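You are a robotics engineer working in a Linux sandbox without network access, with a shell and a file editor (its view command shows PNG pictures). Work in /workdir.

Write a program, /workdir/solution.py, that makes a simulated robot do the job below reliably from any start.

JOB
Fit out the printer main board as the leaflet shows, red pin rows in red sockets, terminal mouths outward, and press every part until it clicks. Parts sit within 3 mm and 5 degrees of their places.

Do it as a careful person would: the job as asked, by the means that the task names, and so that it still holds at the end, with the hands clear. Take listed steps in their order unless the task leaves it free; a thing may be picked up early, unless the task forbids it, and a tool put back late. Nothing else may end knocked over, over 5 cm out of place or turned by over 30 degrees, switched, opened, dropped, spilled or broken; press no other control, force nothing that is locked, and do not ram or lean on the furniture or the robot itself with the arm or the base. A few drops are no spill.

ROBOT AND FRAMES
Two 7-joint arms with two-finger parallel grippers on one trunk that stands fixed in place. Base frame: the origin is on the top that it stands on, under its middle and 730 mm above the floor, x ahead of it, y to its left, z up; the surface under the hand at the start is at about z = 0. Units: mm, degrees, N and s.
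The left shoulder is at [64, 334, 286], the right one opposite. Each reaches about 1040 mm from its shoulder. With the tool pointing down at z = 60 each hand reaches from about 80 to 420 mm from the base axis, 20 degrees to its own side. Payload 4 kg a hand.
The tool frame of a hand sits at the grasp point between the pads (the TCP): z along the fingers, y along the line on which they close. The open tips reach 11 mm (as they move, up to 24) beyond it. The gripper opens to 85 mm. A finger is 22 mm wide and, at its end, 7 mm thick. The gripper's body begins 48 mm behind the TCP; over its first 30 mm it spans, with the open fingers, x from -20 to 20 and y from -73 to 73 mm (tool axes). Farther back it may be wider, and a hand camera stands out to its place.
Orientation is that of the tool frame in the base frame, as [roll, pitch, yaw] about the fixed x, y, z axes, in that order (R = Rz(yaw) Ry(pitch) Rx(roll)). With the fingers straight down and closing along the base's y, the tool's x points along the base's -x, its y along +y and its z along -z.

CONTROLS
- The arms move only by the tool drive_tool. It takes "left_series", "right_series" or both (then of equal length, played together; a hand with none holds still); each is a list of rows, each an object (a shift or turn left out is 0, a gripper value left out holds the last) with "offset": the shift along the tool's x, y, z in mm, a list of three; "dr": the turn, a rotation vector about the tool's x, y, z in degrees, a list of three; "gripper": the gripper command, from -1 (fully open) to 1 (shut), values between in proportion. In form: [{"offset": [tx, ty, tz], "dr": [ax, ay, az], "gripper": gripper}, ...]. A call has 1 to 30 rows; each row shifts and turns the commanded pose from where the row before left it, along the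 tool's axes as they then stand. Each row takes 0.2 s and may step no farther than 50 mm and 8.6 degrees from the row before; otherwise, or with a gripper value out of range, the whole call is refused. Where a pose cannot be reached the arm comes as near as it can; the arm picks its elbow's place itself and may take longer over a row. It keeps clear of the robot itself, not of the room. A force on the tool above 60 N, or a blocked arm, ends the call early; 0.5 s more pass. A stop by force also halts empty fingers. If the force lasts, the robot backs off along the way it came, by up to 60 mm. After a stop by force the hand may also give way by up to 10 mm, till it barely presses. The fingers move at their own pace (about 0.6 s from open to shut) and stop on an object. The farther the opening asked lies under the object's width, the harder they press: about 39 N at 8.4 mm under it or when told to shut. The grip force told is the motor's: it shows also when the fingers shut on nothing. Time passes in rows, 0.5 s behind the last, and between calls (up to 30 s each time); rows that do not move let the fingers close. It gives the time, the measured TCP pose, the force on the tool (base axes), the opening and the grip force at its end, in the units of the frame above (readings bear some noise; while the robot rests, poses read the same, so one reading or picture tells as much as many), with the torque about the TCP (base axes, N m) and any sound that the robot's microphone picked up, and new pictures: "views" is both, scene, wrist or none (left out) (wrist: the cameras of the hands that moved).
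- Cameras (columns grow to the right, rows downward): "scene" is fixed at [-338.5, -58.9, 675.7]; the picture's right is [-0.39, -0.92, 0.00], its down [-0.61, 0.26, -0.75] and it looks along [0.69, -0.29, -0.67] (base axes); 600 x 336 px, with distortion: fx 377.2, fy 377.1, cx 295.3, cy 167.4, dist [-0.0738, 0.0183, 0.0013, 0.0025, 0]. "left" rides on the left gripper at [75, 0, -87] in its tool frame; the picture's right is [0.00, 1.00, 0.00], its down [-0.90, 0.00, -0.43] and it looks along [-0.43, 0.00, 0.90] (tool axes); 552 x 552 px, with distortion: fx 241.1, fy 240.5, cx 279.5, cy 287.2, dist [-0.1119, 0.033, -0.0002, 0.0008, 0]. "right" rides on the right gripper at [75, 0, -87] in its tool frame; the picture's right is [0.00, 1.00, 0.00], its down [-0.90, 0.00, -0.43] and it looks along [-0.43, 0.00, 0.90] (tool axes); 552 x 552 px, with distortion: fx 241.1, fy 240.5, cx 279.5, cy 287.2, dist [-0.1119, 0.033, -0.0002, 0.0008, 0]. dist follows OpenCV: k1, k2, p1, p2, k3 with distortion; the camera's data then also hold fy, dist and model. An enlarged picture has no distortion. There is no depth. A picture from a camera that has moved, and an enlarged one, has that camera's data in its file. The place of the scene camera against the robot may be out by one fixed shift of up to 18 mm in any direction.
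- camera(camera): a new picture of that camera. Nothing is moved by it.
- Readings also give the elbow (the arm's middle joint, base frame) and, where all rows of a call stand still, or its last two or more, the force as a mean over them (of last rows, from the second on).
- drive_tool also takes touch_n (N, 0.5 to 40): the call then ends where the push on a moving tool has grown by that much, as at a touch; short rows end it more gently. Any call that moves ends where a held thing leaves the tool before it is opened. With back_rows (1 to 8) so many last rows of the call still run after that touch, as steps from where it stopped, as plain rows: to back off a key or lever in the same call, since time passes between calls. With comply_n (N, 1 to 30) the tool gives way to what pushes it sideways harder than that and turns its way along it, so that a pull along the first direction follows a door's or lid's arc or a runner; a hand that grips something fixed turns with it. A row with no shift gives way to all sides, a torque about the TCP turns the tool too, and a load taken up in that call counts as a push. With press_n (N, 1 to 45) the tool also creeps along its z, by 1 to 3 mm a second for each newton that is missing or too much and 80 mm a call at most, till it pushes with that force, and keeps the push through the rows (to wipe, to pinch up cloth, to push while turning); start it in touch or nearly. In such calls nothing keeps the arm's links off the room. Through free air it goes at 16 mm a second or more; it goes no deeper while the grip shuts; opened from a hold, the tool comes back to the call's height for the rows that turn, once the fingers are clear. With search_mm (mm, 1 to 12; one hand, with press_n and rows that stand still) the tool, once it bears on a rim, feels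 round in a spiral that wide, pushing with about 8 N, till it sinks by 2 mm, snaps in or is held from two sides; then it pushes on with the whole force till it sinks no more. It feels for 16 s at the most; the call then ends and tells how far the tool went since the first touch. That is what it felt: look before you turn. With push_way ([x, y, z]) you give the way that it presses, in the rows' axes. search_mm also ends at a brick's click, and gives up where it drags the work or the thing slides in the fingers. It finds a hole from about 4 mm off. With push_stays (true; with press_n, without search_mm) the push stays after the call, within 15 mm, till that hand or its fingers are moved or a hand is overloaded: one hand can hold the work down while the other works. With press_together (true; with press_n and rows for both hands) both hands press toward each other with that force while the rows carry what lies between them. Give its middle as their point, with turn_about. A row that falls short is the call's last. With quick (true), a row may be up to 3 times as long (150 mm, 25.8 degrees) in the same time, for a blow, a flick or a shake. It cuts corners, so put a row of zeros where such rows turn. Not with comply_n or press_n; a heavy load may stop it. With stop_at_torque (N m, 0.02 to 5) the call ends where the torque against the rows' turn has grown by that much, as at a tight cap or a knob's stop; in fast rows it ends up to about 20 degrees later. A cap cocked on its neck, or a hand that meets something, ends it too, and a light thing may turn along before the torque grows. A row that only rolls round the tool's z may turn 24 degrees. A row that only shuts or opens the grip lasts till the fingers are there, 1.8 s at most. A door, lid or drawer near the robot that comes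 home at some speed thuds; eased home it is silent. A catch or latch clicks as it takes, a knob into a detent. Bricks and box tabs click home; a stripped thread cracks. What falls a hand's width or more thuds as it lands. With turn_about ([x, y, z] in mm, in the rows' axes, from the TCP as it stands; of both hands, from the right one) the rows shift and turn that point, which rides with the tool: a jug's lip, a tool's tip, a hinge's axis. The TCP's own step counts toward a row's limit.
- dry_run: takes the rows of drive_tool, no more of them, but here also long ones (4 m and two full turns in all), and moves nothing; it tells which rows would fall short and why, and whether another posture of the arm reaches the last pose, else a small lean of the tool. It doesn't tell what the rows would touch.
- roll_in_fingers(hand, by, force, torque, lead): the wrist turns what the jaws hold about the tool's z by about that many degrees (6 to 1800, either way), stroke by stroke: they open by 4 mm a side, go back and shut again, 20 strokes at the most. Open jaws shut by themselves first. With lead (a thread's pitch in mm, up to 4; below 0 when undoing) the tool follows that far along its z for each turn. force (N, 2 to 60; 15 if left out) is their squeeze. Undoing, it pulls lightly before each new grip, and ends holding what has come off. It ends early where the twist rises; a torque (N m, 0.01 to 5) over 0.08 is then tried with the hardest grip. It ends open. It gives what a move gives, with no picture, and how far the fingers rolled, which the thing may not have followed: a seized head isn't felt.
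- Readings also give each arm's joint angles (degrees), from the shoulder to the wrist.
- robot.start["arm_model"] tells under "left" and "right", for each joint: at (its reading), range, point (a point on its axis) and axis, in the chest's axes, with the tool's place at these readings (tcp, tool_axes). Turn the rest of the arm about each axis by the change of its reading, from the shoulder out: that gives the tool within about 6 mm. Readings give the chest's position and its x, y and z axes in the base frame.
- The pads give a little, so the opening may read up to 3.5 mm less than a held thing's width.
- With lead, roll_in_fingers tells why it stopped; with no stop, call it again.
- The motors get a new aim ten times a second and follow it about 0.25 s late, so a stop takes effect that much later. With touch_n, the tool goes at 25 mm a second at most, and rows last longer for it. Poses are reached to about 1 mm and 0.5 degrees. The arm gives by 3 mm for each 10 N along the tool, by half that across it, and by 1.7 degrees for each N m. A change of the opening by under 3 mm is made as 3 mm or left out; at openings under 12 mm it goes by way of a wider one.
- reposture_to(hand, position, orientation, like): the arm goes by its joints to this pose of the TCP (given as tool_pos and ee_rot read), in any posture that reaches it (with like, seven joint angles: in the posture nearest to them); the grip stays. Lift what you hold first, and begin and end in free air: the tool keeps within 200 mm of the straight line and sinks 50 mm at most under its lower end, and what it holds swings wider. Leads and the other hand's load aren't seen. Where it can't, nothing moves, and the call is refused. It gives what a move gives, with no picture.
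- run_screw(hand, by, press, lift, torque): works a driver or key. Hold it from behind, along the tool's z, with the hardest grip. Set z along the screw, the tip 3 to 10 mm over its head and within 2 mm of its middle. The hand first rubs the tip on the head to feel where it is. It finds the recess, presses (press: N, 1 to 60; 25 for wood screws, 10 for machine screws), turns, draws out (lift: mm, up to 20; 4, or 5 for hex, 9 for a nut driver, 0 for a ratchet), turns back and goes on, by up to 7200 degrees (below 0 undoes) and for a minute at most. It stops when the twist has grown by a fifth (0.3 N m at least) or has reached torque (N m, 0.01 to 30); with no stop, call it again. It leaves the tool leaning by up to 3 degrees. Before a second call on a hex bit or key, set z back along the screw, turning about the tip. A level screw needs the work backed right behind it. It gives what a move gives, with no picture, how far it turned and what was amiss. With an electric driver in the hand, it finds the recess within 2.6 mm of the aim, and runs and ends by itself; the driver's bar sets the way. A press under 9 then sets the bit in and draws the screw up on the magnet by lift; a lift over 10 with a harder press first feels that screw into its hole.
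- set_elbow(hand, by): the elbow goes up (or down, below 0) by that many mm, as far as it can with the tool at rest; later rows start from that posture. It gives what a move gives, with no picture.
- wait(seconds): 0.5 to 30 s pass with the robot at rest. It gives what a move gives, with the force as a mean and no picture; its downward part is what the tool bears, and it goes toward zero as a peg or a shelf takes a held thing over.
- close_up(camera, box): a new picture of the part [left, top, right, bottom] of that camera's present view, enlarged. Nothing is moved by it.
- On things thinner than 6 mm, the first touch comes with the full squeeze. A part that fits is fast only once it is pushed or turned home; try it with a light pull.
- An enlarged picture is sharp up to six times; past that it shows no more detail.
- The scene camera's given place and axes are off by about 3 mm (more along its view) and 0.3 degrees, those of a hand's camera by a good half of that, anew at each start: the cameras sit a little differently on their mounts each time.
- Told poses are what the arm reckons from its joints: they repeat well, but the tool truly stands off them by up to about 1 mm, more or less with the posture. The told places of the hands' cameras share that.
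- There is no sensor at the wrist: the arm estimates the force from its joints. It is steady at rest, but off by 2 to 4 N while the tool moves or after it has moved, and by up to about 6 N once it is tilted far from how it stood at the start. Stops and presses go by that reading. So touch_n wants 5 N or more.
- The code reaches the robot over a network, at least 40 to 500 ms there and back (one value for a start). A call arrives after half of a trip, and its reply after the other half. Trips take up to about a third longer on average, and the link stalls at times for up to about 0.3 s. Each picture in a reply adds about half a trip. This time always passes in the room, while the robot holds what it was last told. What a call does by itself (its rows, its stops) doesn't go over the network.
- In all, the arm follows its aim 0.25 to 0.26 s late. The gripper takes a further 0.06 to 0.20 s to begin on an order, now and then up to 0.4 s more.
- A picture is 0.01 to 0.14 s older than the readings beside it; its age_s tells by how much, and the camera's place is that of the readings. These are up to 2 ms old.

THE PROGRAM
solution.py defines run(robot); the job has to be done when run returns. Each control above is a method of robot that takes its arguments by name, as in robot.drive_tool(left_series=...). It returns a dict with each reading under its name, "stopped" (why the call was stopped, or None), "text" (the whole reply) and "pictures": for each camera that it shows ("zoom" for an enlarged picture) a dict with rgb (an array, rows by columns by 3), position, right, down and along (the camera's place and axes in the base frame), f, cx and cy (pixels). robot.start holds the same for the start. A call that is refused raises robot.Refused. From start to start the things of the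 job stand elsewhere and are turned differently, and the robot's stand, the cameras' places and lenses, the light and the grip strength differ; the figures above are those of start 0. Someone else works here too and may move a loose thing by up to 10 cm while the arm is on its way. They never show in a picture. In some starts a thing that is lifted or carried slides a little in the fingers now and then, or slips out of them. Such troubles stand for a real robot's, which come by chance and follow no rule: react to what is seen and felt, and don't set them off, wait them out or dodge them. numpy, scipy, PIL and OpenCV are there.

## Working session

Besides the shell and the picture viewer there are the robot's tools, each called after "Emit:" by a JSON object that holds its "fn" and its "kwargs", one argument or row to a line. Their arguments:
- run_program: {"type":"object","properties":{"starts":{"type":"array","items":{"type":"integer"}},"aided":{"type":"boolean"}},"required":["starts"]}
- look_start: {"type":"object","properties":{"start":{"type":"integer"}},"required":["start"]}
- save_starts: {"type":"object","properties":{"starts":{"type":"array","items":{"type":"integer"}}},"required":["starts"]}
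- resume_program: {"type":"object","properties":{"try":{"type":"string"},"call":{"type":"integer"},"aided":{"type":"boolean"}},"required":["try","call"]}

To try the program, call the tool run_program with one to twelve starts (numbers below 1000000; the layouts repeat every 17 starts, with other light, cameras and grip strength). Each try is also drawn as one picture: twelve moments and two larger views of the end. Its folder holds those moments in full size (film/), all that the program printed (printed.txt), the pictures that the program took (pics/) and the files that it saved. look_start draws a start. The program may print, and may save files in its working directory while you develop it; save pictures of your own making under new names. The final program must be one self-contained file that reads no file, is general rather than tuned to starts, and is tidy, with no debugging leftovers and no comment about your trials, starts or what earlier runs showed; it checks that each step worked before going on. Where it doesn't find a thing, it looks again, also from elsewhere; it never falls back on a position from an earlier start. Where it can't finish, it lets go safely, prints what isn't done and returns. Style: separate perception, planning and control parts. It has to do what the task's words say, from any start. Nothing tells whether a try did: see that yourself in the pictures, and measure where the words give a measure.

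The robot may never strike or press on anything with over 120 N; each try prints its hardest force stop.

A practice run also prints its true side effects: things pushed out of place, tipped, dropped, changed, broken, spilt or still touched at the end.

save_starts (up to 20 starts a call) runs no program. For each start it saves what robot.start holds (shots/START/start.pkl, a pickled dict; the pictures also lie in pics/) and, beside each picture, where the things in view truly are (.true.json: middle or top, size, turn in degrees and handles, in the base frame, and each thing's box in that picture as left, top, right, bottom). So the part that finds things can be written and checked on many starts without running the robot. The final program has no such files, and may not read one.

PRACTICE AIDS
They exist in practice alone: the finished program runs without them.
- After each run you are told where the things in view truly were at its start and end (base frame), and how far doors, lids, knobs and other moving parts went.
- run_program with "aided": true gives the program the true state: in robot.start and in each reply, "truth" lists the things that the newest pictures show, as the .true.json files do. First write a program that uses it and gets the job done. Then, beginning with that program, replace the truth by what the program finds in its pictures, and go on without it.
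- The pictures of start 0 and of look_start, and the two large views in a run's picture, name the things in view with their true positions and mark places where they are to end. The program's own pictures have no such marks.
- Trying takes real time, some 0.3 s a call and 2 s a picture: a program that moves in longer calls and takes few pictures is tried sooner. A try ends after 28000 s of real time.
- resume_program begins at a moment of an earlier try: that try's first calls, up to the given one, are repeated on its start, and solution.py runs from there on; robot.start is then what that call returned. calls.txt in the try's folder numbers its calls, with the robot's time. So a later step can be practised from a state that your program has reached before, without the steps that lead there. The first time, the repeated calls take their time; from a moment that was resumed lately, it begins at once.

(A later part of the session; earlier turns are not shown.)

```bash
cd /workdir; cat src/50_grips.py src/55_plan.py
```

```text
# ======================================================================
# Planning: grips
# ======================================================================

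SIDE_GAP = 3.0          # between each pad and the part, on the way in and out
TIPS = (0, 6, 12)       # degrees by which a part may be left to drop onto its side


class Grip:
    """A part's pose in the tool frame, with the opening in the grip and on the way in."""

    def __init__(self, hold, width, opening, square):
        self.hold, self.tool, self.width, self.opening = hold, inverse(hold), width, opening
        self.square = square        # whether the pads lie flat on two of the part's sides

    def hand(self, picking):
        """The room that the hand takes as it closes on the part, or as it lets go of it."""
        return hand_boxes(self.width, self.opening if picking else self.width + 2 * SIDE_GAP)

    def squeezed(self, hold, middle):
        """The pose in the tool frame that a part takes as the pads close on it: square with them, and midway between."""
        R = aligning(hold[:3, :3] @ self.hold[1, :3], Y) @ hold[:3, :3]
        return frame(R, np.where(Y, apply(self.hold, middle), apply(hold, middle)) - R @ middle)


class Grips:
    """Many ways in which the pads can take a kind of part.

    Each has a cost that grows as the pads hold less surely, the tool's slant from the part's axis, and a family of
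    grips that differ from it only by a shift.
    """

    def __init__(self, kind, rows, square):
        rows = [(frame(turn(Z, roll)) @ holds, *rest) for holds, *rest in rows for roll in (0, 180)]
        self.holds, self.widths, self.openings, self.costs, self.slants = map(np.concatenate, zip(*rows))
        self.families = np.repeat(np.arange(len(rows)), [len(row[0]) for row in rows])
        self.kind, self.square, self.tools, self.every = kind, square, np.linalg.inv(self.holds), np.arange(len(self.holds))

    def __getitem__(self, i):
        return Grip(self.holds[i], self.widths[i], self.openings[i], self.square)

    def by_width(self, which):
        """Masks that split some grips into groups of one width, each with one of its grips."""
        sizes = self.widths[which] + 1j * self.openings[which]
        return [(sizes == size, self[which[i]]) for size, i in zip(*np.unique(sizes, return_index=True))]

    def heights(self, which, ups):
        """For some grips and upward ways in the part's frame, how far above the part's origin each box of the hand is."""
        result = np.zeros((len(which), len(hand_boxes(0))))
        for some, grip in self.by_width(which):
            holds, boxes = self.holds[which[some]], grip.hand(False)
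            up = (holds[:, :3, :3] @ np.broadcast_to(ups, (len(which), 3))[some, :, None])[..., 0]
            result[some] = up @ boxes.middle.T - np.abs(up) @ boxes.half.T - np.sum(up * holds[:, :3, 3], axis=1)[:, None]
        return result

    def on_sides(self):
        """For each side that the part may lie on in the open: each grip's cost of taking it, and of setting it down.

        It may be set down a little tipped, which spares the hand some lean; its upward way then comes third.
        """
        corners, ahead, result = self.kind.solid.corners(), self.tools[:, :3, 2], []
        for rest in self.kind.rests:
            away = unit(ahead - np.outer(ahead @ rest, rest))
            ups, costs = np.array([unit(rest - np.tan(np.radians(tip)) * away) for tip in TIPS]), []
            for tip, up in zip(TIPS, ups):
                room = self.heights(self.every, up) - (up @ corners.T).min(axis=1)[:, None]
                room[:, :2] -= 1
                costs.append(crowding_cost(np.minimum(room, 6)) + lean_cost(-np.sum(ahead * up, axis=1)) + (tip / 10) ** 2)
            result.append((costs[0], np.min(costs, axis=0), ups[np.argmin(costs, axis=0), self.every]))
        return result

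    def crowding(self, which, pose, obstacles, picking, way=Z):
        """For some grips on the part at a pose, a cost for the hand's nearness to things on its way in or out."""
        costs = np.zeros(len(which))
        near = obstacles[obstacles.distances(pose[:3, 3])[0] < 330]
        for group, grip in self.by_width(which):
            boxes = grip.hand(picking)
            for height in (0, 12, 30):
                some = np.nonzero(group & np.isfinite(costs))[0]
                room = boxes.at(moved(pose, height * way) @ self.tools[which[some]]).clearances(near, 6)
                costs[some] = np.maximum(costs[some], crowding_cost(room.reshape(len(some), len(boxes))))
        return costs

    def best_of_families(self, which, costs, count):
        """The places in a selection of grips of the few cheapest ones in each family, the cheapest first."""
        order = np.lexsort((costs, self.families[which]))
        families = self.families[which[order]]
        order = order[(np.arange(len(order)) - np.searchsorted(families, families) < count) & np.isfinite(costs[order])]
        return order[np.argsort(costs[order])]


def lean_cost(uprightness):
    """A cost for the tool's lean, from its cosine."""
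    return (np.degrees(np.arccos(np.clip(uprightness, -1, 1))) / 58) ** 6


def crowding_cost(room):
    """From the room that each box of a hand has (pads first), a cost, which is endless if they would touch."""
    pads, rest = room[:, :2].min(axis=1), room[:, 2:].min(axis=1)
    return np.where((pads > 0.3) & (rest > 1.5), 0.8 / np.maximum(pads + 0.5, 0.1) + 2.5 / np.maximum(rest, 0.1), np.inf)


def from_side(kind, closing, angle):
    """The grips that close along one of the part's axes and come from one direction."""
    across, corners, cell = np.cross(closing, Z), kind.solid.corners(), max(0.5, kind.shape.radius / 80)
    a, z = np.meshgrid(*(np.arange((corners @ way).min() + cell / 2, (corners @ way).max(), cell) for way in (across, Z)))
    cells = a.reshape(-1, 1) * across + z.reshape(-1, 1) * Z
    thickness, firm = (np.max((boxes.distances(cells) == 0) * 2 * (boxes.half @ closing), axis=1)
                       for boxes in (kind.solid, kind.body))
    ahead = turn(closing, angle) @ -Z
    side = np.cross(closing, ahead)
    s, t = cells @ side, cells @ ahead
    first, last = t[thickness > 0].min(), t[thickness > 0].max()
    middles, tips = np.arange(-26, 27, 2.0), np.arange(first + 2, min(last + 2, first + 26), 1.0)

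    def under_pad(weights, margin):
        return (weights * (np.abs(s - middles[:, None]) < PAD_HALF_WIDTH + margin)) @ (t[:, None] < tips + margin)

    width, patch, lever = np.zeros((3, len(middles), len(tips)))
    for level in np.unique(thickness[thickness > 0]):
        met, face = under_pad(1.0 * (thickness == level), 1.7) > 0, 1.0 * (firm > level - 0.5)
        count = under_pad(face, -1)
        width[met], patch[met] = level, count[met] * cell ** 2
        lever[met] = (under_pad(face * (cells @ across), -1) / np.maximum(count, 1))[met]
    i, j = np.nonzero((patch > 5) & (width < FULL_OPENING - 10))
    holds = np.tile(frame(np.stack([side, closing, ahead])), (len(i), 1, 1))
    holds[:, 0, 3], holds[:, 2, 3] = -middles[i], tip_reach(width[i, j]) - tips[j]
    centring = (middles[i] - kind.shape.middle @ side) / PAD_HALF_WIDTH
    costs = 25 / patch[i, j] + (lever[i, j] / 5) ** 2 + 0.5 * centring ** 2
    return holds, width[i, j], np.full(len(i), thickness.max() + 2 * SIDE_GAP), costs, np.full(len(i), abs(angle))


@functools.cache
def grips_of(kind):
    """The grips that lie flat on two sides of a kind of part."""
    return Grips(kind, [from_side(kind, closing, angle) for closing in (X, Y) for angle in np.arange(-172.5, 181, 7.5)], True)


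def rough_grips(part):
    """Grips from all around on a part as it lies, also over its edges, which do to get it out of a corner."""
    kind, up, rows = part.kind, part.pose[2, :3], []
    level = kind.shape.boxes.at(part.pose).corners()[:, 2].min()
    points, flat = kind.shape.skin[0], min(np.eye(3), key=lambda axis: abs(axis @ up))
    start = np.degrees(np.arctan2(*(part.pose[:3, :3] @ flat)[1::-1]))
    for yaw, tilt, lean in itertools.product(range(0, 180, 15), (0, -12, 12, -24, 24), range(-60, 61, 12)):
        R = turn(Z, start + yaw) @ turn(X, 180 + tilt) @ turn(Y, lean)
        p = (apply(part.pose, points) - part.middle) @ R
        spread = np.abs(p[:, 1]).max() + SIDE_GAP + PAD_THICKNESS
        deepest = (part.middle[2] - level - 1 - spread * abs(R[2, 1]) - PAD_HALF_WIDTH * abs(R[2, 0])) / -R[2, 2]
        found = []
        for aside, less, gap in itertools.product((0, -6, 6), (0, 4), (SIDE_GAP, SIDE_GAP / 2)):
            tip = min(deepest + aside * R[2, 0] / -R[2, 2], p[:, 2].max(), p[:, 2].min() + 24) - less
            under = p[(np.abs(p[:, 0] - aside) < PAD_HALF_WIDTH - 1) & (p[:, 2] < tip - 0.7)]
            if len(under) < len(p) / 3:
                continue
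            low, high = under[:, 1].min(), under[:, 1].max()
            line = under[under[:, 1] > high - 0.8].mean(axis=0) - under[under[:, 1] < low + 0.8].mean(axis=0)
            skew, middle = np.degrees(np.arccos(unit(line)[1])), (low + high) / 2
            width = 2 * np.ceil(np.abs(p[:, 1] - middle).max())
            tool = frame(R, part.middle + R @ (aside, middle, tip - tip_reach(width)))
            cost = (skew / 18) ** 2 + len(p) / len(under) + (tilt / 15) ** 2 + 3 / gap + (min(yaw % 90, -yaw % 90) / 25) ** 2
            if skew < 35 and width + 2 * gap < FULL_OPENING:
                found.append((inverse(tool) @ part.pose, width, width + 2 * gap, cost, 90))
        if found:
            rows.append([np.array(column) for column in zip(*found)])
    return Grips(kind, rows, False) if rows else None


@functools.cache
def seat_grips(seat, pose_index):
    """The grips whose pads stay clear of the bare carrier when a part is in a seat, and their costs."""
    grips, pose = grips_of(seat.kind), seat.poses[pose_index]
    which = np.nonzero(grips.slants <= seat.slant)[0]
    solid = seat.carrier.solid.grown(0.8) + Boxes.spanning([(-200, 200, -200, 200, -20, 0)])
    room = np.full((len(which), 3), 6.0)
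    for some, grip in grips.by_width(which):
        room[some, :2] = grip.hand(False)[:2].at(pose @ grips.tools[which[some]]).clearances(solid, 6).reshape(-1, 2)
    costs = crowding_cost(room) + (grips.slants[which] / 16) ** 2 + 0.5 * (grips.slants[which] > 0)
    return which[np.isfinite(costs)], costs[np.isfinite(costs)]


# ======================================================================
# Planning: transfers
# ======================================================================

ONE_MORE = 4.0          # the cost of any transfer besides the one into the seat
LAST_RESORT = 30.0      # that of a rough grip, or of moving a neighbour out of the way


class Stop:
    """A tool pose at which a part is taken or left; it is reached from a posture that lies by a height along a way from it."""

    def __init__(self, tool, way, height, posture, strain):
        self.tool, self.way, self.height, self.posture, self.cost = tool, way, height, posture, strain_cost(strain)


class Transfer:
    """One arm takes a part in one grip and leaves it at a goal pose: on a level, or in a carrier's seat."""

    def __init__(self, arm, part, grip, pick, put, goal, cost, seat=None, carrier=None):
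        self.arm, self.part, self.grip, self.pick, self.put, self.goal = arm, part, grip, pick, put, goal
        self.seat, self.carrier = seat, carrier
        self.cost = cost + pick.cost + put.cost + joint_travel(pick.posture, put.posture) / 2
        self.way = None         # the postures that carry the part from above the pick to above the put


def strain_cost(strain):
    return 0.4 * strain


def cheapest(options):
    """Best-first search. An option is a cost with a transfer, or a least cost with a generator of finer options."""
    heap, order = [], itertools.count()
    while not isinstance(options, Transfer):
        for cost, option in options:
            if np.isfinite(cost):
                heapq.heappush(heap, (cost, next(order), option))
        if not heap:
            return None
        options = heapq.heappop(heap)[2]
    return options


class Planner:
    """Finds the next transfer toward filling a seat, in the world as it is known just now."""

    def __init__(self, crew, seat, failures=()):
        self.crew, self.world, self.seat, self.failures = crew, crew.world, seat, failures
        self.arms = list(crew.arms.values())
        self.free_spots, self.lying_poses = functools.cache(self.free_spots), functools.cache(self.lying_poses)

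    def next_transfer(self):
        parts = self.world.loose(self.seat.kind)
        neighbours = [thing for thing in self.world.loose() if thing.kind is not BRIDGE
                      and any(0 < np.linalg.norm(thing.middle - part.middle) < 45 + thing.kind.shape.radius for part in parts)]
        return cheapest([(0, self.into_seat(part)) for part in parts]
                        + [(2 * ONE_MORE, self.onto_level(part)) for part in parts]
                        + [(LAST_RESORT, self.into_the_open(part, LAST_RESORT)) for part in parts]
                        + [(LAST_RESORT + 8, self.into_the_open(thing, LAST_RESORT + 8)) for thing in neighbours])

    def obstacles(self, *without):
        return sum((arm.reach.base for arm in self.arms), self.world.obstacles(*without))

    def stop(self, arm, T, boxes, part, ways, near=None):
        """How an arm, with boxes that ride with its tool, comes to the pose T along one of some ways; None if it can't."""
        obstacles, all_round = self.crew.obstacles(arm, part), self.crew.obstacles(arm) + self.world.unexplored
        postures = arm.reach.postures(T, obstacles, near)[0][:4]
        for way in ways if len(postures) else ():
            heights = np.arange(20, 141, 10)
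            raised = boxes.at([moved(T, height * way) for height in heights])
            passes, stays = (raised.clearances(others + arm.reach.base, 15).reshape(len(heights), -1).min(axis=1) > room
                             for others, room in ((obstacles, 1.5), (all_round, TRAVEL_MARGIN + 2)))
            for height in heights[np.logical_and.accumulate(passes) & stays][:1]:
                for q, strain in zip(postures, arm.reach.strain(postures)):
                    for share in (0.5, 1):
                        q = None if q is None else arm.reach.follow(q, moved(T, share * height * way))
                    if q is not None and arm.reach.slack(q[None], all_round)[0] > 0:
                        return Stop(T, way, height, q, strain)
        return None

    def pick_stop(self, arm, part, grip):
        T = part.pose @ grip.tool
        in_stand = self.world.stand_of(part)
        return self.stop(arm, T, grip.hand(True), part, [part.pose[:3, 2]] if in_stand else ways_out(T))

    def put_stop(self, arm, kind, grip, goal, part=None, way=None, near=None):
        T = goal @ grip.tool
        return self.stop(arm, T, grip.hand(False) + kind.solid.at(grip.hold), part, ways_out(T) if way is None else [way], near)

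    def carried(self, transfer):
        """A transfer with its way through the air, if there is one; the higher that is, the more it costs."""
        arm, part, grip = transfer.arm, transfer.part, transfer.grip
        transfer.way = arm.reach.path(transfer.pick.posture, transfer.put.posture, self.crew.obstacles(arm, part) + self.world.unexplored,
                                      hand_boxes(grip.width) + part.kind.solid.at(grip.hold), LOW_WAYS)
        if transfer.way:
            yield transfer.cost + max(arm.reach.kin.forward(np.array(transfer.way))[2][:, 2, 3].max() - 150, 0) / 100, transfer

    def families(self, part, grips, which, extra):
        """Some grips on a part by families: the least cost in each, its most promising grips and their costs so far."""
        up = part.pose[2, :3]
        room = grips.heights(which, up) + part.pose[2, 3]
        room[:, :2] -= self.world.level_under(part.solid.corners()).min()
        costs = grips.costs[which] + extra + lean_cost(-grips.tools[which, :3, 2] @ up)
        for failure in self.failures:
            if failure.part.kind is part.kind:
                costs += ONE_MORE * (np.sum(grips.holds[which, :3, :3] * failure.grip.hold[:3, :3], axis=(1, 2)) > 2.95)
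        over_bench = costs + crowding_cost(np.minimum(room, 6))
        room[:, 2:] -= WORK_BOARD_SIZE[2]
        over_board = costs + crowding_cost(np.minimum(room, 6))
        few = np.union1d(grips.best_of_families(which, over_bench, 30), grips.best_of_families(which, over_board, 40))
        for family in np.unique(grips.families[which[few]]):
            some = few[grips.families[which[few]] == family]
            yield over_bench[some].min(), which[some], costs[some]

    def sockets(self):
        """The ways into the seat, and for a fuse into a stand: seat, carrier, goal pose, grips and their costs."""
        seats = [(self.seat, 0)] + [(seat, 2 * ONE_MORE) for kind, seat in IN_STAND.items() if kind is self.seat.kind]
        for seat, extra in seats:
            for carrier, (index, pose) in itertools.product(self.world.all(seat.carrier), enumerate(seat.poses)):
                which, costs = seat_grips(seat, index)
                yield seat, carrier, carrier.pose @ pose, which, costs + extra

    def seat_crowding(self, which, carrier, goal, part=None):
        grips, way = grips_of(self.seat.kind), goal[:3, 2]
        return (grips.crowding(which, goal, self.obstacles(part, carrier), False, way)
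                + grips.crowding(which, goal, carrier.solid, False, way) / 4)

    def into_seat(self, part):
        grips = grips_of(part.kind)

        def by_family(which, costs, seat, carrier, goal):
            costs = costs + grips.crowding(which, part.pose, self.obstacles(part), True)
            costs += self.seat_crowding(which, carrier, goal, part)
            for arm in self.arms:
                yield costs.min(), by_arm(arm, grips[which[costs.argmin()]], costs.min(), seat, carrier, goal)

        def by_arm(arm, grip, cost, seat, carrier, goal):
            pick = self.pick_stop(arm, part, grip)
            put = pick and self.put_stop(arm, part.kind, grip, goal, part, goal[:3, 2], pick.posture)
            if put:
                transfer = Transfer(arm, part, grip, pick, put, goal, cost, seat, carrier)
                yield transfer.cost, self.carried(transfer)

        for seat, carrier, goal, allowed, extra in self.sockets():
            for least, which, costs in self.families(part, grips, allowed, extra):
                yield least + 1.5, by_family(which, costs, seat, carrier, goal)

    def last_steps(self, taking):
        """The best grips into a socket, given each grip's cost of taking the part: cost, grip and arms."""
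        grips, options, steps = grips_of(self.seat.kind), [], []
        for _, carrier, goal, which, costs in self.sockets():
            costs = costs + grips.costs[which] + taking[which]
            few = grips.best_of_families(which, costs, 12)
            which, costs = which[few], costs[few] + self.seat_crowding(which[few], carrier, goal)
            options += [(costs[i], grips[which[i]], goal) for i in grips.best_of_families(which, costs, 1)]
        for cost, grip, goal in sorted(options, key=lambda option: option[0]):
            if steps and cost > min(step[0] for step in steps) + 1.5:
                break
            puts = [(arm, self.put_stop(arm, self.seat.kind, grip, goal, way=goal[:3, 2])) for arm in self.arms]
            steps += [(cost + put.cost, grip, [arm]) for arm, put in puts if put]
        return steps

    def next_steps(self):
        """For each side that the part may lie on, the best grips to go on with: cost of all that follows, grip, arms."""
        grips = grips_of(self.seat.kind)
        steps = last = [self.last_steps(taking) for taking, _, _ in grips.on_sides]
        for _ in range(2):
            onward = [putting + min((step[0] for step in some), default=np.inf)
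                      for (_, putting, _), some in zip(grips.on_sides, steps)]
            steps = []
            for (taking, _, _), own in zip(grips.on_sides, last):
                costs = ONE_MORE + 3 + grips.costs + taking + np.min(onward, axis=0)
                some = own + [(costs[i], grips[i], self.arms) for i in grips.best_of_families(grips.every, costs, 1)[:4]]
                some.sort(key=lambda step: step[0])
                steps.append([step for step in some[:6] if step[0] < some[0][0] + 2])
        return steps

    def free_spots(self, part):
        """Places on the work board with room to set a part down, and their costs."""
        board, (length, width, height) = self.world.the(WORK_BOARD), WORK_BOARD_SIZE
        spots = apply(board.pose, [(x, y, height) for x in np.arange(-length / 2 + 30, length / 2 - 29, 20)
                                   for y in np.arange(-width / 2 + 30, width / 2 - 29, 20)])
        room = (self.world.solids(part, board) + board.solid[1:]).distances(spots).min(axis=1) - min(part.kind.shape.radius, 30)
        costs = 30 / np.clip(room, 1, 45) + np.linalg.norm(spots - part.middle, axis=1) / 400
        kept = []
        for i in np.argsort(costs):
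            if room[i] > 10 and all(np.linalg.norm(spots[i] - spots[k]) > 35 for k in kept):
                kept.append(i)
        return spots[kept], costs[kept]

    def awkwardness(self, arms, part, grip, poses, picking):
        """A rough cost of a grip on a part at each of many poses: how near things are, and how the arm is strained."""
        tools, boxes = poses @ grip.tool, grip.hand(picking)
        room = boxes.at(tools).clearances(self.obstacles(part), 12).reshape(len(tools), len(boxes))
        costs = crowding_cost(np.minimum(room + np.repeat([2, 0], [2, len(boxes) - 2]), 12))
        free = np.isfinite(costs)
        costs[free] += strain_cost(np.min([arm.reach.least_strains(tools[free]) for arm in arms], axis=0))
        return costs

    def spread_out(self, part, R):
        """Poses of a part at the free spots, turned by R and then every way about the vertical, and their costs."""
        (spots, costs), spins = self.free_spots(part), UPRIGHT[::5]
        poses = np.array([lying(part.kind, spin @ R, spot) for spot in spots for spin in spins]).reshape(-1, 4, 4)
        return poses, np.repeat(costs, len(spins))

    def lying_poses(self, part, side):
        """The best poses of a part on one of its sides to go on from: cost, pose and the step that follows."""
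        (poses, costs), steps = self.spread_out(part, aligning(part.kind.rests[side], Z)), self.next_steps[side]
        onward = np.array([costs + cost - 0.5 + self.awkwardness(arms, part, grip, poses, True) for cost, grip, arms in steps])
        costs, which = onward.min(axis=0), onward.argmin(axis=0)
        return [(costs[i], poses[i], steps[which[i]]) for i in np.argsort(costs)[:200] if np.isfinite(costs[i])]

    def onto_level(self, part):
        """Ways to set a part down on a side and at a place from which its seat is nearer."""
        grips = grips_of(part.kind)

        def by_family(side, which, costs, onward):
            costs = costs + grips.crowding(which, part.pose, self.obstacles(part), True)
            best = which[costs.argmin()]
            for arm in self.arms:
                yield costs.min() + onward, by_arm(arm, side, grips[best], grips.on_sides[side][2][best], costs.min())

        def by_arm(arm, side, grip, up, cost):
            pick = self.pick_stop(arm, part, grip)
            places = self.lying_poses(part, side) if pick else ()
            if places:
                tipped, height = aligning(up, part.kind.rests[side]), WORK_BOARD_SIZE[2]
                goals = np.array([lying(part.kind, T[:3, :3] @ tipped, (*apply(T, part.kind.shape.middle)[:2], height))
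                                  for _, T, _ in places])
                costs = cost - 0.5 + self.awkwardness([arm], part, grip, goals, False) + [place[0] for place in places]
                for i in np.argsort(costs)[:12]:
                    yield costs[i] + pick.cost + 0.3, by_goal(arm, grip, pick, goals[i], costs[i], *places[i][1:])

        def by_goal(arm, grip, pick, goal, cost, landed, step):
            put = self.put_stop(arm, part.kind, grip, goal, part, near=pick.posture)
            with self.world.supposing(part, landed):
                leads_on = put and any(self.pick_stop(next_arm, part, step[1]) for next_arm in step[2])
            if leads_on:
                transfer = Transfer(arm, part, grip, pick, put, goal, cost - put.cost)
                yield transfer.cost, self.carried(transfer)

        for side, ((_, putting, _), steps) in enumerate(zip(grips.on_sides, self.next_steps)):
            for least, which, costs in self.families(part, grips, grips.every, putting + ONE_MORE) if steps else ():
                yield least + steps[0][0] + 1.5, by_family(side, which, costs, steps[0][0] + 1.5)

    def into_the_open(self, part, extra):
        """Ways to take a part in any grip and leave it, no matter how it falls, at a free spot somewhere else."""
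        grips = rough_grips(part)

        def by_family(which, costs):
            costs = costs + grips.crowding(which, part.pose, self.obstacles(part), True, -part.pose[:3, :3] @ grips.holds[which[0], 2, :3])
            for arm in self.arms:
                yield costs.min() + 2, by_arm(arm, grips[which[costs.argmin()]], costs.min())

        def by_arm(arm, grip, cost):
            pick = self.pick_stop(arm, part, grip)
            if pick:
                goals, costs = self.spread_out(part, part.pose[:3, :3])
                lowest = (grip.hand(False).at(grip.tool).corners() @ part.pose[2, :3]).min() + goals[:, 2, 3]
                goals[:, 2, 3] += np.maximum(WORK_BOARD_SIZE[2] + 2 - lowest, 0)
                costs = cost + costs + self.awkwardness([arm], part, grip, goals, False)
                costs[np.linalg.norm(goals[:, :3, 3] - part.pose[:3, 3], axis=1) < 70] = np.inf
                for i in np.argsort(costs)[:12]:
                    yield costs[i] + pick.cost, by_goal(arm, grip, pick, goals[i], costs[i])

        def by_goal(arm, grip, pick, goal, cost):
            put = self.put_stop(arm, part.kind, grip, goal, part, near=pick.posture)
            if put:
                transfer = Transfer(arm, part, grip, pick, put, goal, cost - put.cost)
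                yield transfer.cost, self.carried(transfer)

        for least, which, costs in self.families(part, grips, grips.every, extra) if grips else ():
            yield least + 2, by_family(which, costs)

    def press_stop(self, part, point):
        """An arm and a stop for pressing a point of a part home with the tips of the shut fingers; None if there is none."""
        options, hand = [], hand_boxes(0)
        for yaw, lean, arm in itertools.product(range(0, 360, 90), (0, 15, -15), self.arms):
            T = part.pose @ frame(pointing_down(yaw, lean), point) @ shift(PAD_HALF_WIDTH * np.sign(-lean), 0, -tip_reach(0))
            cost = crowding_cost(hand.at(T).clearances(self.obstacles(part), 6)[None])[0] + abs(lean) / 5
            stop = np.isfinite(cost) and self.stop(arm, T, hand, part, [part.pose[:3, 2]])
            if stop:
                options.append((cost + stop.cost + joint_travel(stop.posture, arm.posture), arm, stop))
        return min(options, key=lambda option: option[0])[1:] if options else None


def ways_out(T):
    """The ways in which a hand at the pose T can leave a part that lies between its pads: upward, or backward."""
    upward = unit(Z - T[2, 1] * T[:3, 1])
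    return upward, unit(upward - T[:3, 2]), -T[:3, 2]


def lying(kind, R, spot):
    """The pose of a part, turned by R, whose middle is above a spot and whose lowest corner is level with it."""
    middle, lowest = R @ kind.shape.middle, (kind.solid.corners() @ R[2]).min()
    return frame(R, np.subtract(spot, (middle[0], middle[1], lowest)))
```

```bash
cd /workdir; cat dev/go.py dev/tr.py dev/kp.py dev/t_plan.py dev/fake.py dev/ed.py; ls runs | tail -8; ls runs/018_start9
```

```text
"""dev runner: the real program with logging"""
import sys; sys.path.insert(0,'/workdir/dev')
from log import *
from t_plan import desc
import copy,traceback
def which(robot):
    for n in range(17):
        s=pickle.load(open(f'/workdir/shots/{n}/start.pkl','rb'))
        if np.allclose(s['left_tool_pos'],robot.start['left_tool_pos'],atol=0.3) and np.allclose(s['right_tool_pos'],robot.start['right_tool_pos'],atol=0.3): return n
def slim(v):
    v=copy.copy(v); v.__dict__.pop('smooth',None); v.rgb=cv2.imencode('.jpg',v.rgb,[1,97])[1]; return v
def go(robot,plans={},go_on=True):
    f=Fitter(robot); s=which(robot); c=f.crew; steps=STEPS
    if s in plans:
        w,c=restore(robot,s); f.world,f.crew=w,c; f.scout,f.handler=Scout(c),Handler(c); steps=[STEPS[i] for i in plans[s]]
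        f.survey=lambda:[c.rise(a) for a in c.arms.values()]
    tr=Trace(c); tap=Tap(c.link); keep=open('keep.pkl','wb')
    def dump(*x): pickle.dump((tr.n,)+x,keep); keep.flush()
    track0,rec0,mis0,next0,fill0,init0=lib.track,lib.recognise,lib.misplacement,Planner.next_transfer,f.fill,Setback.__init__
    def track(kind,T,view,axes,sway,others):
        r=track0(kind,T,view,axes,sway,others); dump('track',kind.name,T,slim(view),axes,sway,others,r.pose,r.match,r.support)
        tr.say('track',kind.name,'m %.2f s %.2f'%(r.match,r.support),'' if r.as_expected else 'FAIL','step',pose6(inverse(T)@r.pose),tap.err(kind,r.pose) if kind is not STAND else ''); return r
    def rec(kind,views,place,others=Boxes()):
        r=rec0(kind,views,place,others); dump('rec',kind.name,place,[slim(v) for v in views],others,r.pose,r.match,r.support)
        tr.say('rec',kind.name,len(views),bench(place),'m %.2f s %.2f'%(r.match,r.support),r.clear,tap.err(kind,r.pose)); return r
    def mis(kind,T):
        r=mis0(kind,T)
        if r[0]<15 and abs(r[1])<30: tr.say('rel',pose6(T),'aside %.2f'%r[0])
        return r
    def nxt(p):
        t0=time.process_time(); t=next0(p); tr.say('PLAN',p.seat.kind.name,t and t.part.kind.name,t and desc(t),t and bench(t.part.middle),'%.0fs'%(time.process_time()-t0))
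        dump('plan',STEPS.index(p.seat),[(x.kind.name,x.pose,x.seat and STEPS.index(x.seat)) for x in f.world.things],f.world.leaflet); return t
    def init(e,m,*a): init0(e,m,*a); tr.say('SETBACK',m)
    lib.track,lib.recognise,lib.misplacement,Planner.next_transfer,Setback.__init__=track,rec,mis,nxt,init
    try:
        if f.survey():
            for seat in steps:
                if seat.carrier is BRIDGE and not f.is_filled(STEPS[-2]): break
                f.fill(seat); tr.say('SEAT',seat.kind.name,f.is_filled(seat))
                if not f.is_filled(seat) and not go_on: break
    except Exception: tr.say(traceback.format_exc()); print(traceback.format_exc()[-600:])
    finally: f.finish()
    print('layout',s,'calls',tr.n,'t %.0f cpu %.0f real %.0f'%(c.link.readings['t'],time.process_time(),time.time()-tr.t0))
"""compact trace: tr.py run start [from to] [-a]"""
import sys,re,glob
a=[x for x in sys.argv[1:] if not x.startswith('-')]; f=glob.glob(f'/workdir/runs/*{a[0]}_start{a[1]}/trace.txt')[-1]
lo,hi=(int(a[2]),int(a[3])) if len(a)>2 else (0,99999); n=0; full='-a' in sys.argv; brief='-b' in sys.argv
for l in open(f):
    m=re.match(r'(\d+) t',l)
    if m: n=int(m[1])
    if not lo<=n<=hi or 'times; it has' in l or l.startswith("    {'stopped in"): continue
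    l=re.sub(r' +',' ',l.rstrip()).replace('[ ','[').replace(' ]',']')
    if m:
        if not full or 'close_up' in l: continue
        l=re.sub(r' r\d+ ',' ',l).replace('drive_too ','').replace('g[] ','').replace("{'touch_n': ",'T').replace('.0}','').replace('reposture','rp')
        l=re.sub(r'stopped in row (\d+) \(\w+ hand\): the force on the tool changed.*',r'TOUCH@\1',l)
    else:
        if brief and not re.search('PLAN|SETBACK|SEAT|FAIL|heard|Error',l): continue
        l=('%d'%n)+l.replace('# ','').replace('track ','').replace('stepper ','').replace('main ','').replace(', ',' ').replace('step ','')
    print(l[:200])
from st import *
KINDS['fuse stand']=STAND
def keep(run,s):
    f=open(glob.glob(f'/workdir/runs/*{run}_start{s}/keep.pkl')[-1],'rb'); out=[]
    def fat(v): v.rgb=cv2.imdecode(v.rgb,1); return v
    while True:
        try: x=list(pickle.load(f))
        except (EOFError,pickle.UnpicklingError): return out
        if x[1]=='track': fat(x[4])
        if x[1]=='rec': [fat(v) for v in x[4]]
        out.append(x)
def planworld(x):
    w=World(); w.leaflet=x[4]; w.unexplored=Boxes.spanning([(-900,900,-900,900,0,36)])
    for n,T,seat in x[3]:
        t=Thing(KINDS[n],T); t.seat=None if seat is None else STEPS[seat]; w.things.append(t)
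    return w,STEPS[x[2]]
def tile(ims,cols,size=500):
    ims=[cv2.resize(i,(size,size),interpolation=cv2.INTER_AREA) for i in ims]; ims+=[np.zeros_like(ims[0])]*(-len(ims)%cols)
    cv2.imwrite('/workdir/dev/o.png',np.vstack([np.hstack(ims[i:i+cols]) for i in range(0,len(ims),cols)]))
def crop(im,v,p,r,zoom=2):
    c=v.project(p)*zoom; h=int(r*v.scale(p)*zoom); return cv2.getRectSubPix(im,(2*h,2*h),(float(c[0]),float(c[1])))
if __name__=='__main__':
    # kp.py run start n[:kindprefix] ... 
    K=keep(sys.argv[1],sys.argv[2]); ims=[]
    for a in sys.argv[3:]:
        n,_,k=a.partition(':'); raw=k.endswith('!'); k=k.rstrip('!')
        for x in K:
            if x[0]!=int(n) or x[1]=='plan' or not x[2].startswith(k): continue
            kind=KINDS[x[2]]; pose=x[-3]
            for v in [x[4]] if x[1]=='track' else x[4]:
                im=show(kind.shape,moved(pose,9999*Z*raw),v,3); im=crop(im,v,apply(pose,kind.shape.middle),min(kind.shape.radius*1.2+8,60),3)
                im=cv2.resize(im,(500,500),interpolation=cv2.INTER_AREA); cv2.putText(im,'%s %s'%(n,x[2]),(4,16),0,0.55,(255,255,0),2); ims.append(im)
            break
    tile(ims,3 if len(ims)!=4 else 2)
from st import *
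from fake import Fake
import time
def world(s):
    out,leaf=pickle.load(open(f'/workdir/dev/worlds/{s}.pkl','rb')); w=World(); w.leaflet=leaf; w.unexplored=Boxes.spanning([(-900,900,-900,900,0,36)])
    for n,T in out:
        t=Thing(KINDS[n],T)
        if all(np.linalg.norm(t.middle-x.middle)>5 for x in w.all(t.kind)): w.things.append(t)
    w.things+=[Thing(STAND,w.the(WORK_BOARD).pose@shift(*at)) for at in STAND_PLACES]
    return w
def lean(T): return np.degrees(np.arccos(min(1,-T[2,2])))*(1 if T[2,0]>0 else -1)
def desc(t):
    g=t.grip.hold; return 't%.0f %s w%.0f s%.0f %.0f>%.0f %s c%.1f'%(np.degrees(np.arccos(np.clip(t.part.pose[2,2],-1,1))),t.arm.name[0]+("" if t.grip.square else " ROUGH tl%.0f"%np.degrees(np.arcsin(t.pick.tool[2,1]))),t.grip.width,np.degrees(np.arccos(min(1,-g[2,2]))),lean(t.pick.tool),lean(t.put.tool),t.seat.carrier.name[-5:] if t.seat else apply(inverse(BENCH),t.goal[:3,3])[:2].round().astype(int),t.cost)
def play(s,w,quiet=False):
    c=Crew(Fake(s),w); t00=time.time(); n=0; worst=0
    for seat in STEPS:
        out=[]; bad=False
        if not [x for x in w.loose() if x.kind is seat.kind]: continue
        for k in range(5):
            t0=time.time(); t=Planner(c,seat).next_transfer(); worst=max(worst,time.time()-t0)
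            if not t:
                bad=True; out.append('NONE '+str([(apply(inverse(BENCH),x.middle).round(),round(np.degrees(np.arccos(np.clip(x.pose[2,2],-1,1))))) for x in w.all(seat.kind) if not x.seat])); break
            n+=1; bad|=bool(t.seat) and t.cost>(23 if seat.slant>45 else 10)
            with w.supposing(t.part,shift(z=-500)):
                way=t.arm.reach.path(t.pick.posture,t.put.posture,c.obstacles(t.arm)+w.unexplored,hand_boxes(t.grip.width)+t.part.kind.solid.at(t.grip.hold))
            top=max(t.arm.reach.kin.forward(q)[2][0][2,3] for q in way) if way else -1; bad|=top<0 or top>220 or not t.grip.square
            out.append(('' if t.part.kind is seat.kind else t.part.kind.name+' ')+desc(t)+' p%d/%.0f %.0fs'%(len(way or []),top,time.time()-t0))
            if t.seat is seat: t.part.pose=t.goal; t.part.seat=seat; break
            t.part.pose=t.goal if t.seat else w.settled(t.part.kind,laid_flat(t.part.kind,t.goal))
        if not quiet or bad or len(out)>3: print(s,seat.kind.name[:6],' | '.join(out),flush=True)
    print(s,'transfers',n,'time %.0f worst %.0f'%(time.time()-t00,worst),flush=True)
if __name__=='__main__':
    for s in sys.argv[1:]:
        if s!='q': play(int(s),world(s),'q' in sys.argv)
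import sys; sys.path.insert(0,'/workdir/dev')
from lib import *
import pickle,json,glob
class Fake:
    """kinematic stand-in for dry checks"""
    class Refused(Exception): pass
    def __init__(s,n):
        s.start=pickle.load(open(f'/workdir/shots/{n}/start.pkl','rb')); th={}
        for f in glob.glob(f'/workdir/shots/{n}/pics/*.true.json'):
            for t in json.load(open(f))['things']: th[t['name'],tuple(t['centre'])]=t
        s.start['truth']=list(th.values()); s.r={k:v for k,v in s.start.items() if k not in('pictures',)}; s.r.update(stopped=None,text='')
        s.reach={h:Reach(Kinematics(s.start['arm_model'][h],np.array(s.start['chest position']))) for h in HANDS}; s.n=0
    def set(s,h,q):
        T=s.reach[h].kin.forward(q)[2][0]; s.r[h+'_joint angles']=np.degrees(q); s.r[h+'_tool_pos']=T[:3,3]; s.r[h+'_ee_rot']=Rotation.from_matrix(T[:3,:3]).as_euler('xyz',degrees=True)
    def T(s,h): return frame(Rotation.from_euler('xyz',s.r[h+'_ee_rot'],degrees=True).as_matrix(),s.r[h+'_tool_pos'])
    def reposture_to(s,hand,position,orientation,like): s.n+=1; s.set(hand,np.radians(like)); return dict(s.r)
    def drive_tool(s,**k):
        for h in HANDS:
            for row in k.get(h+'_series',[]):
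                if 'gripper' in row: s.r[h+'_finger_gap']=42.5*(1-row['gripper'])
                if 'offset' in row:
                    T=s.T(h)@frame(Rotation.from_rotvec(row['dr'],degrees=True).as_matrix(),row['offset']); s.set(h,s.reach[h].follow(np.radians(s.r[h+'_joint angles']),T))
        return dict(s.r)
    def close_up(s,camera,box):
        C=s.T(camera)@CAMERA_MOUNT
        return {'text':'','pictures':{'zoom':dict(rgb=np.zeros((8,8,3),np.uint8),f=500,cx=4,cy=4,position=C[:3,3],right=C[:3,0],down=C[:3,1],along=C[:3,2])}}
def sub(f,a,b):
    f='/workdir/src/'+f; s=open(f).read(); assert s.count(a)==1,(f,a[:60],s.count(a)); open(f,'w').write(s.replace(a,b))
def cut(f,a,b,new):
    """replace from a (incl) up to b (excl; None = end)"""
    f='/workdir/src/'+f; s=open(f).read(); assert s.count(a)==1,(f,a[:60],s.count(a)); i=s.index(a); j=len(s) if b is None else s.index(b,i+1)
    open(f,'w').write(s[:i]+new+s[j:])
014_start13
015_start0
016_start0
017_start0
018_start0
018_start13
018_start6
018_start9
calls.txt
film
film.png
keep.pkl
pics
printed.txt
solution.py
texts.txt
trace.txt
```

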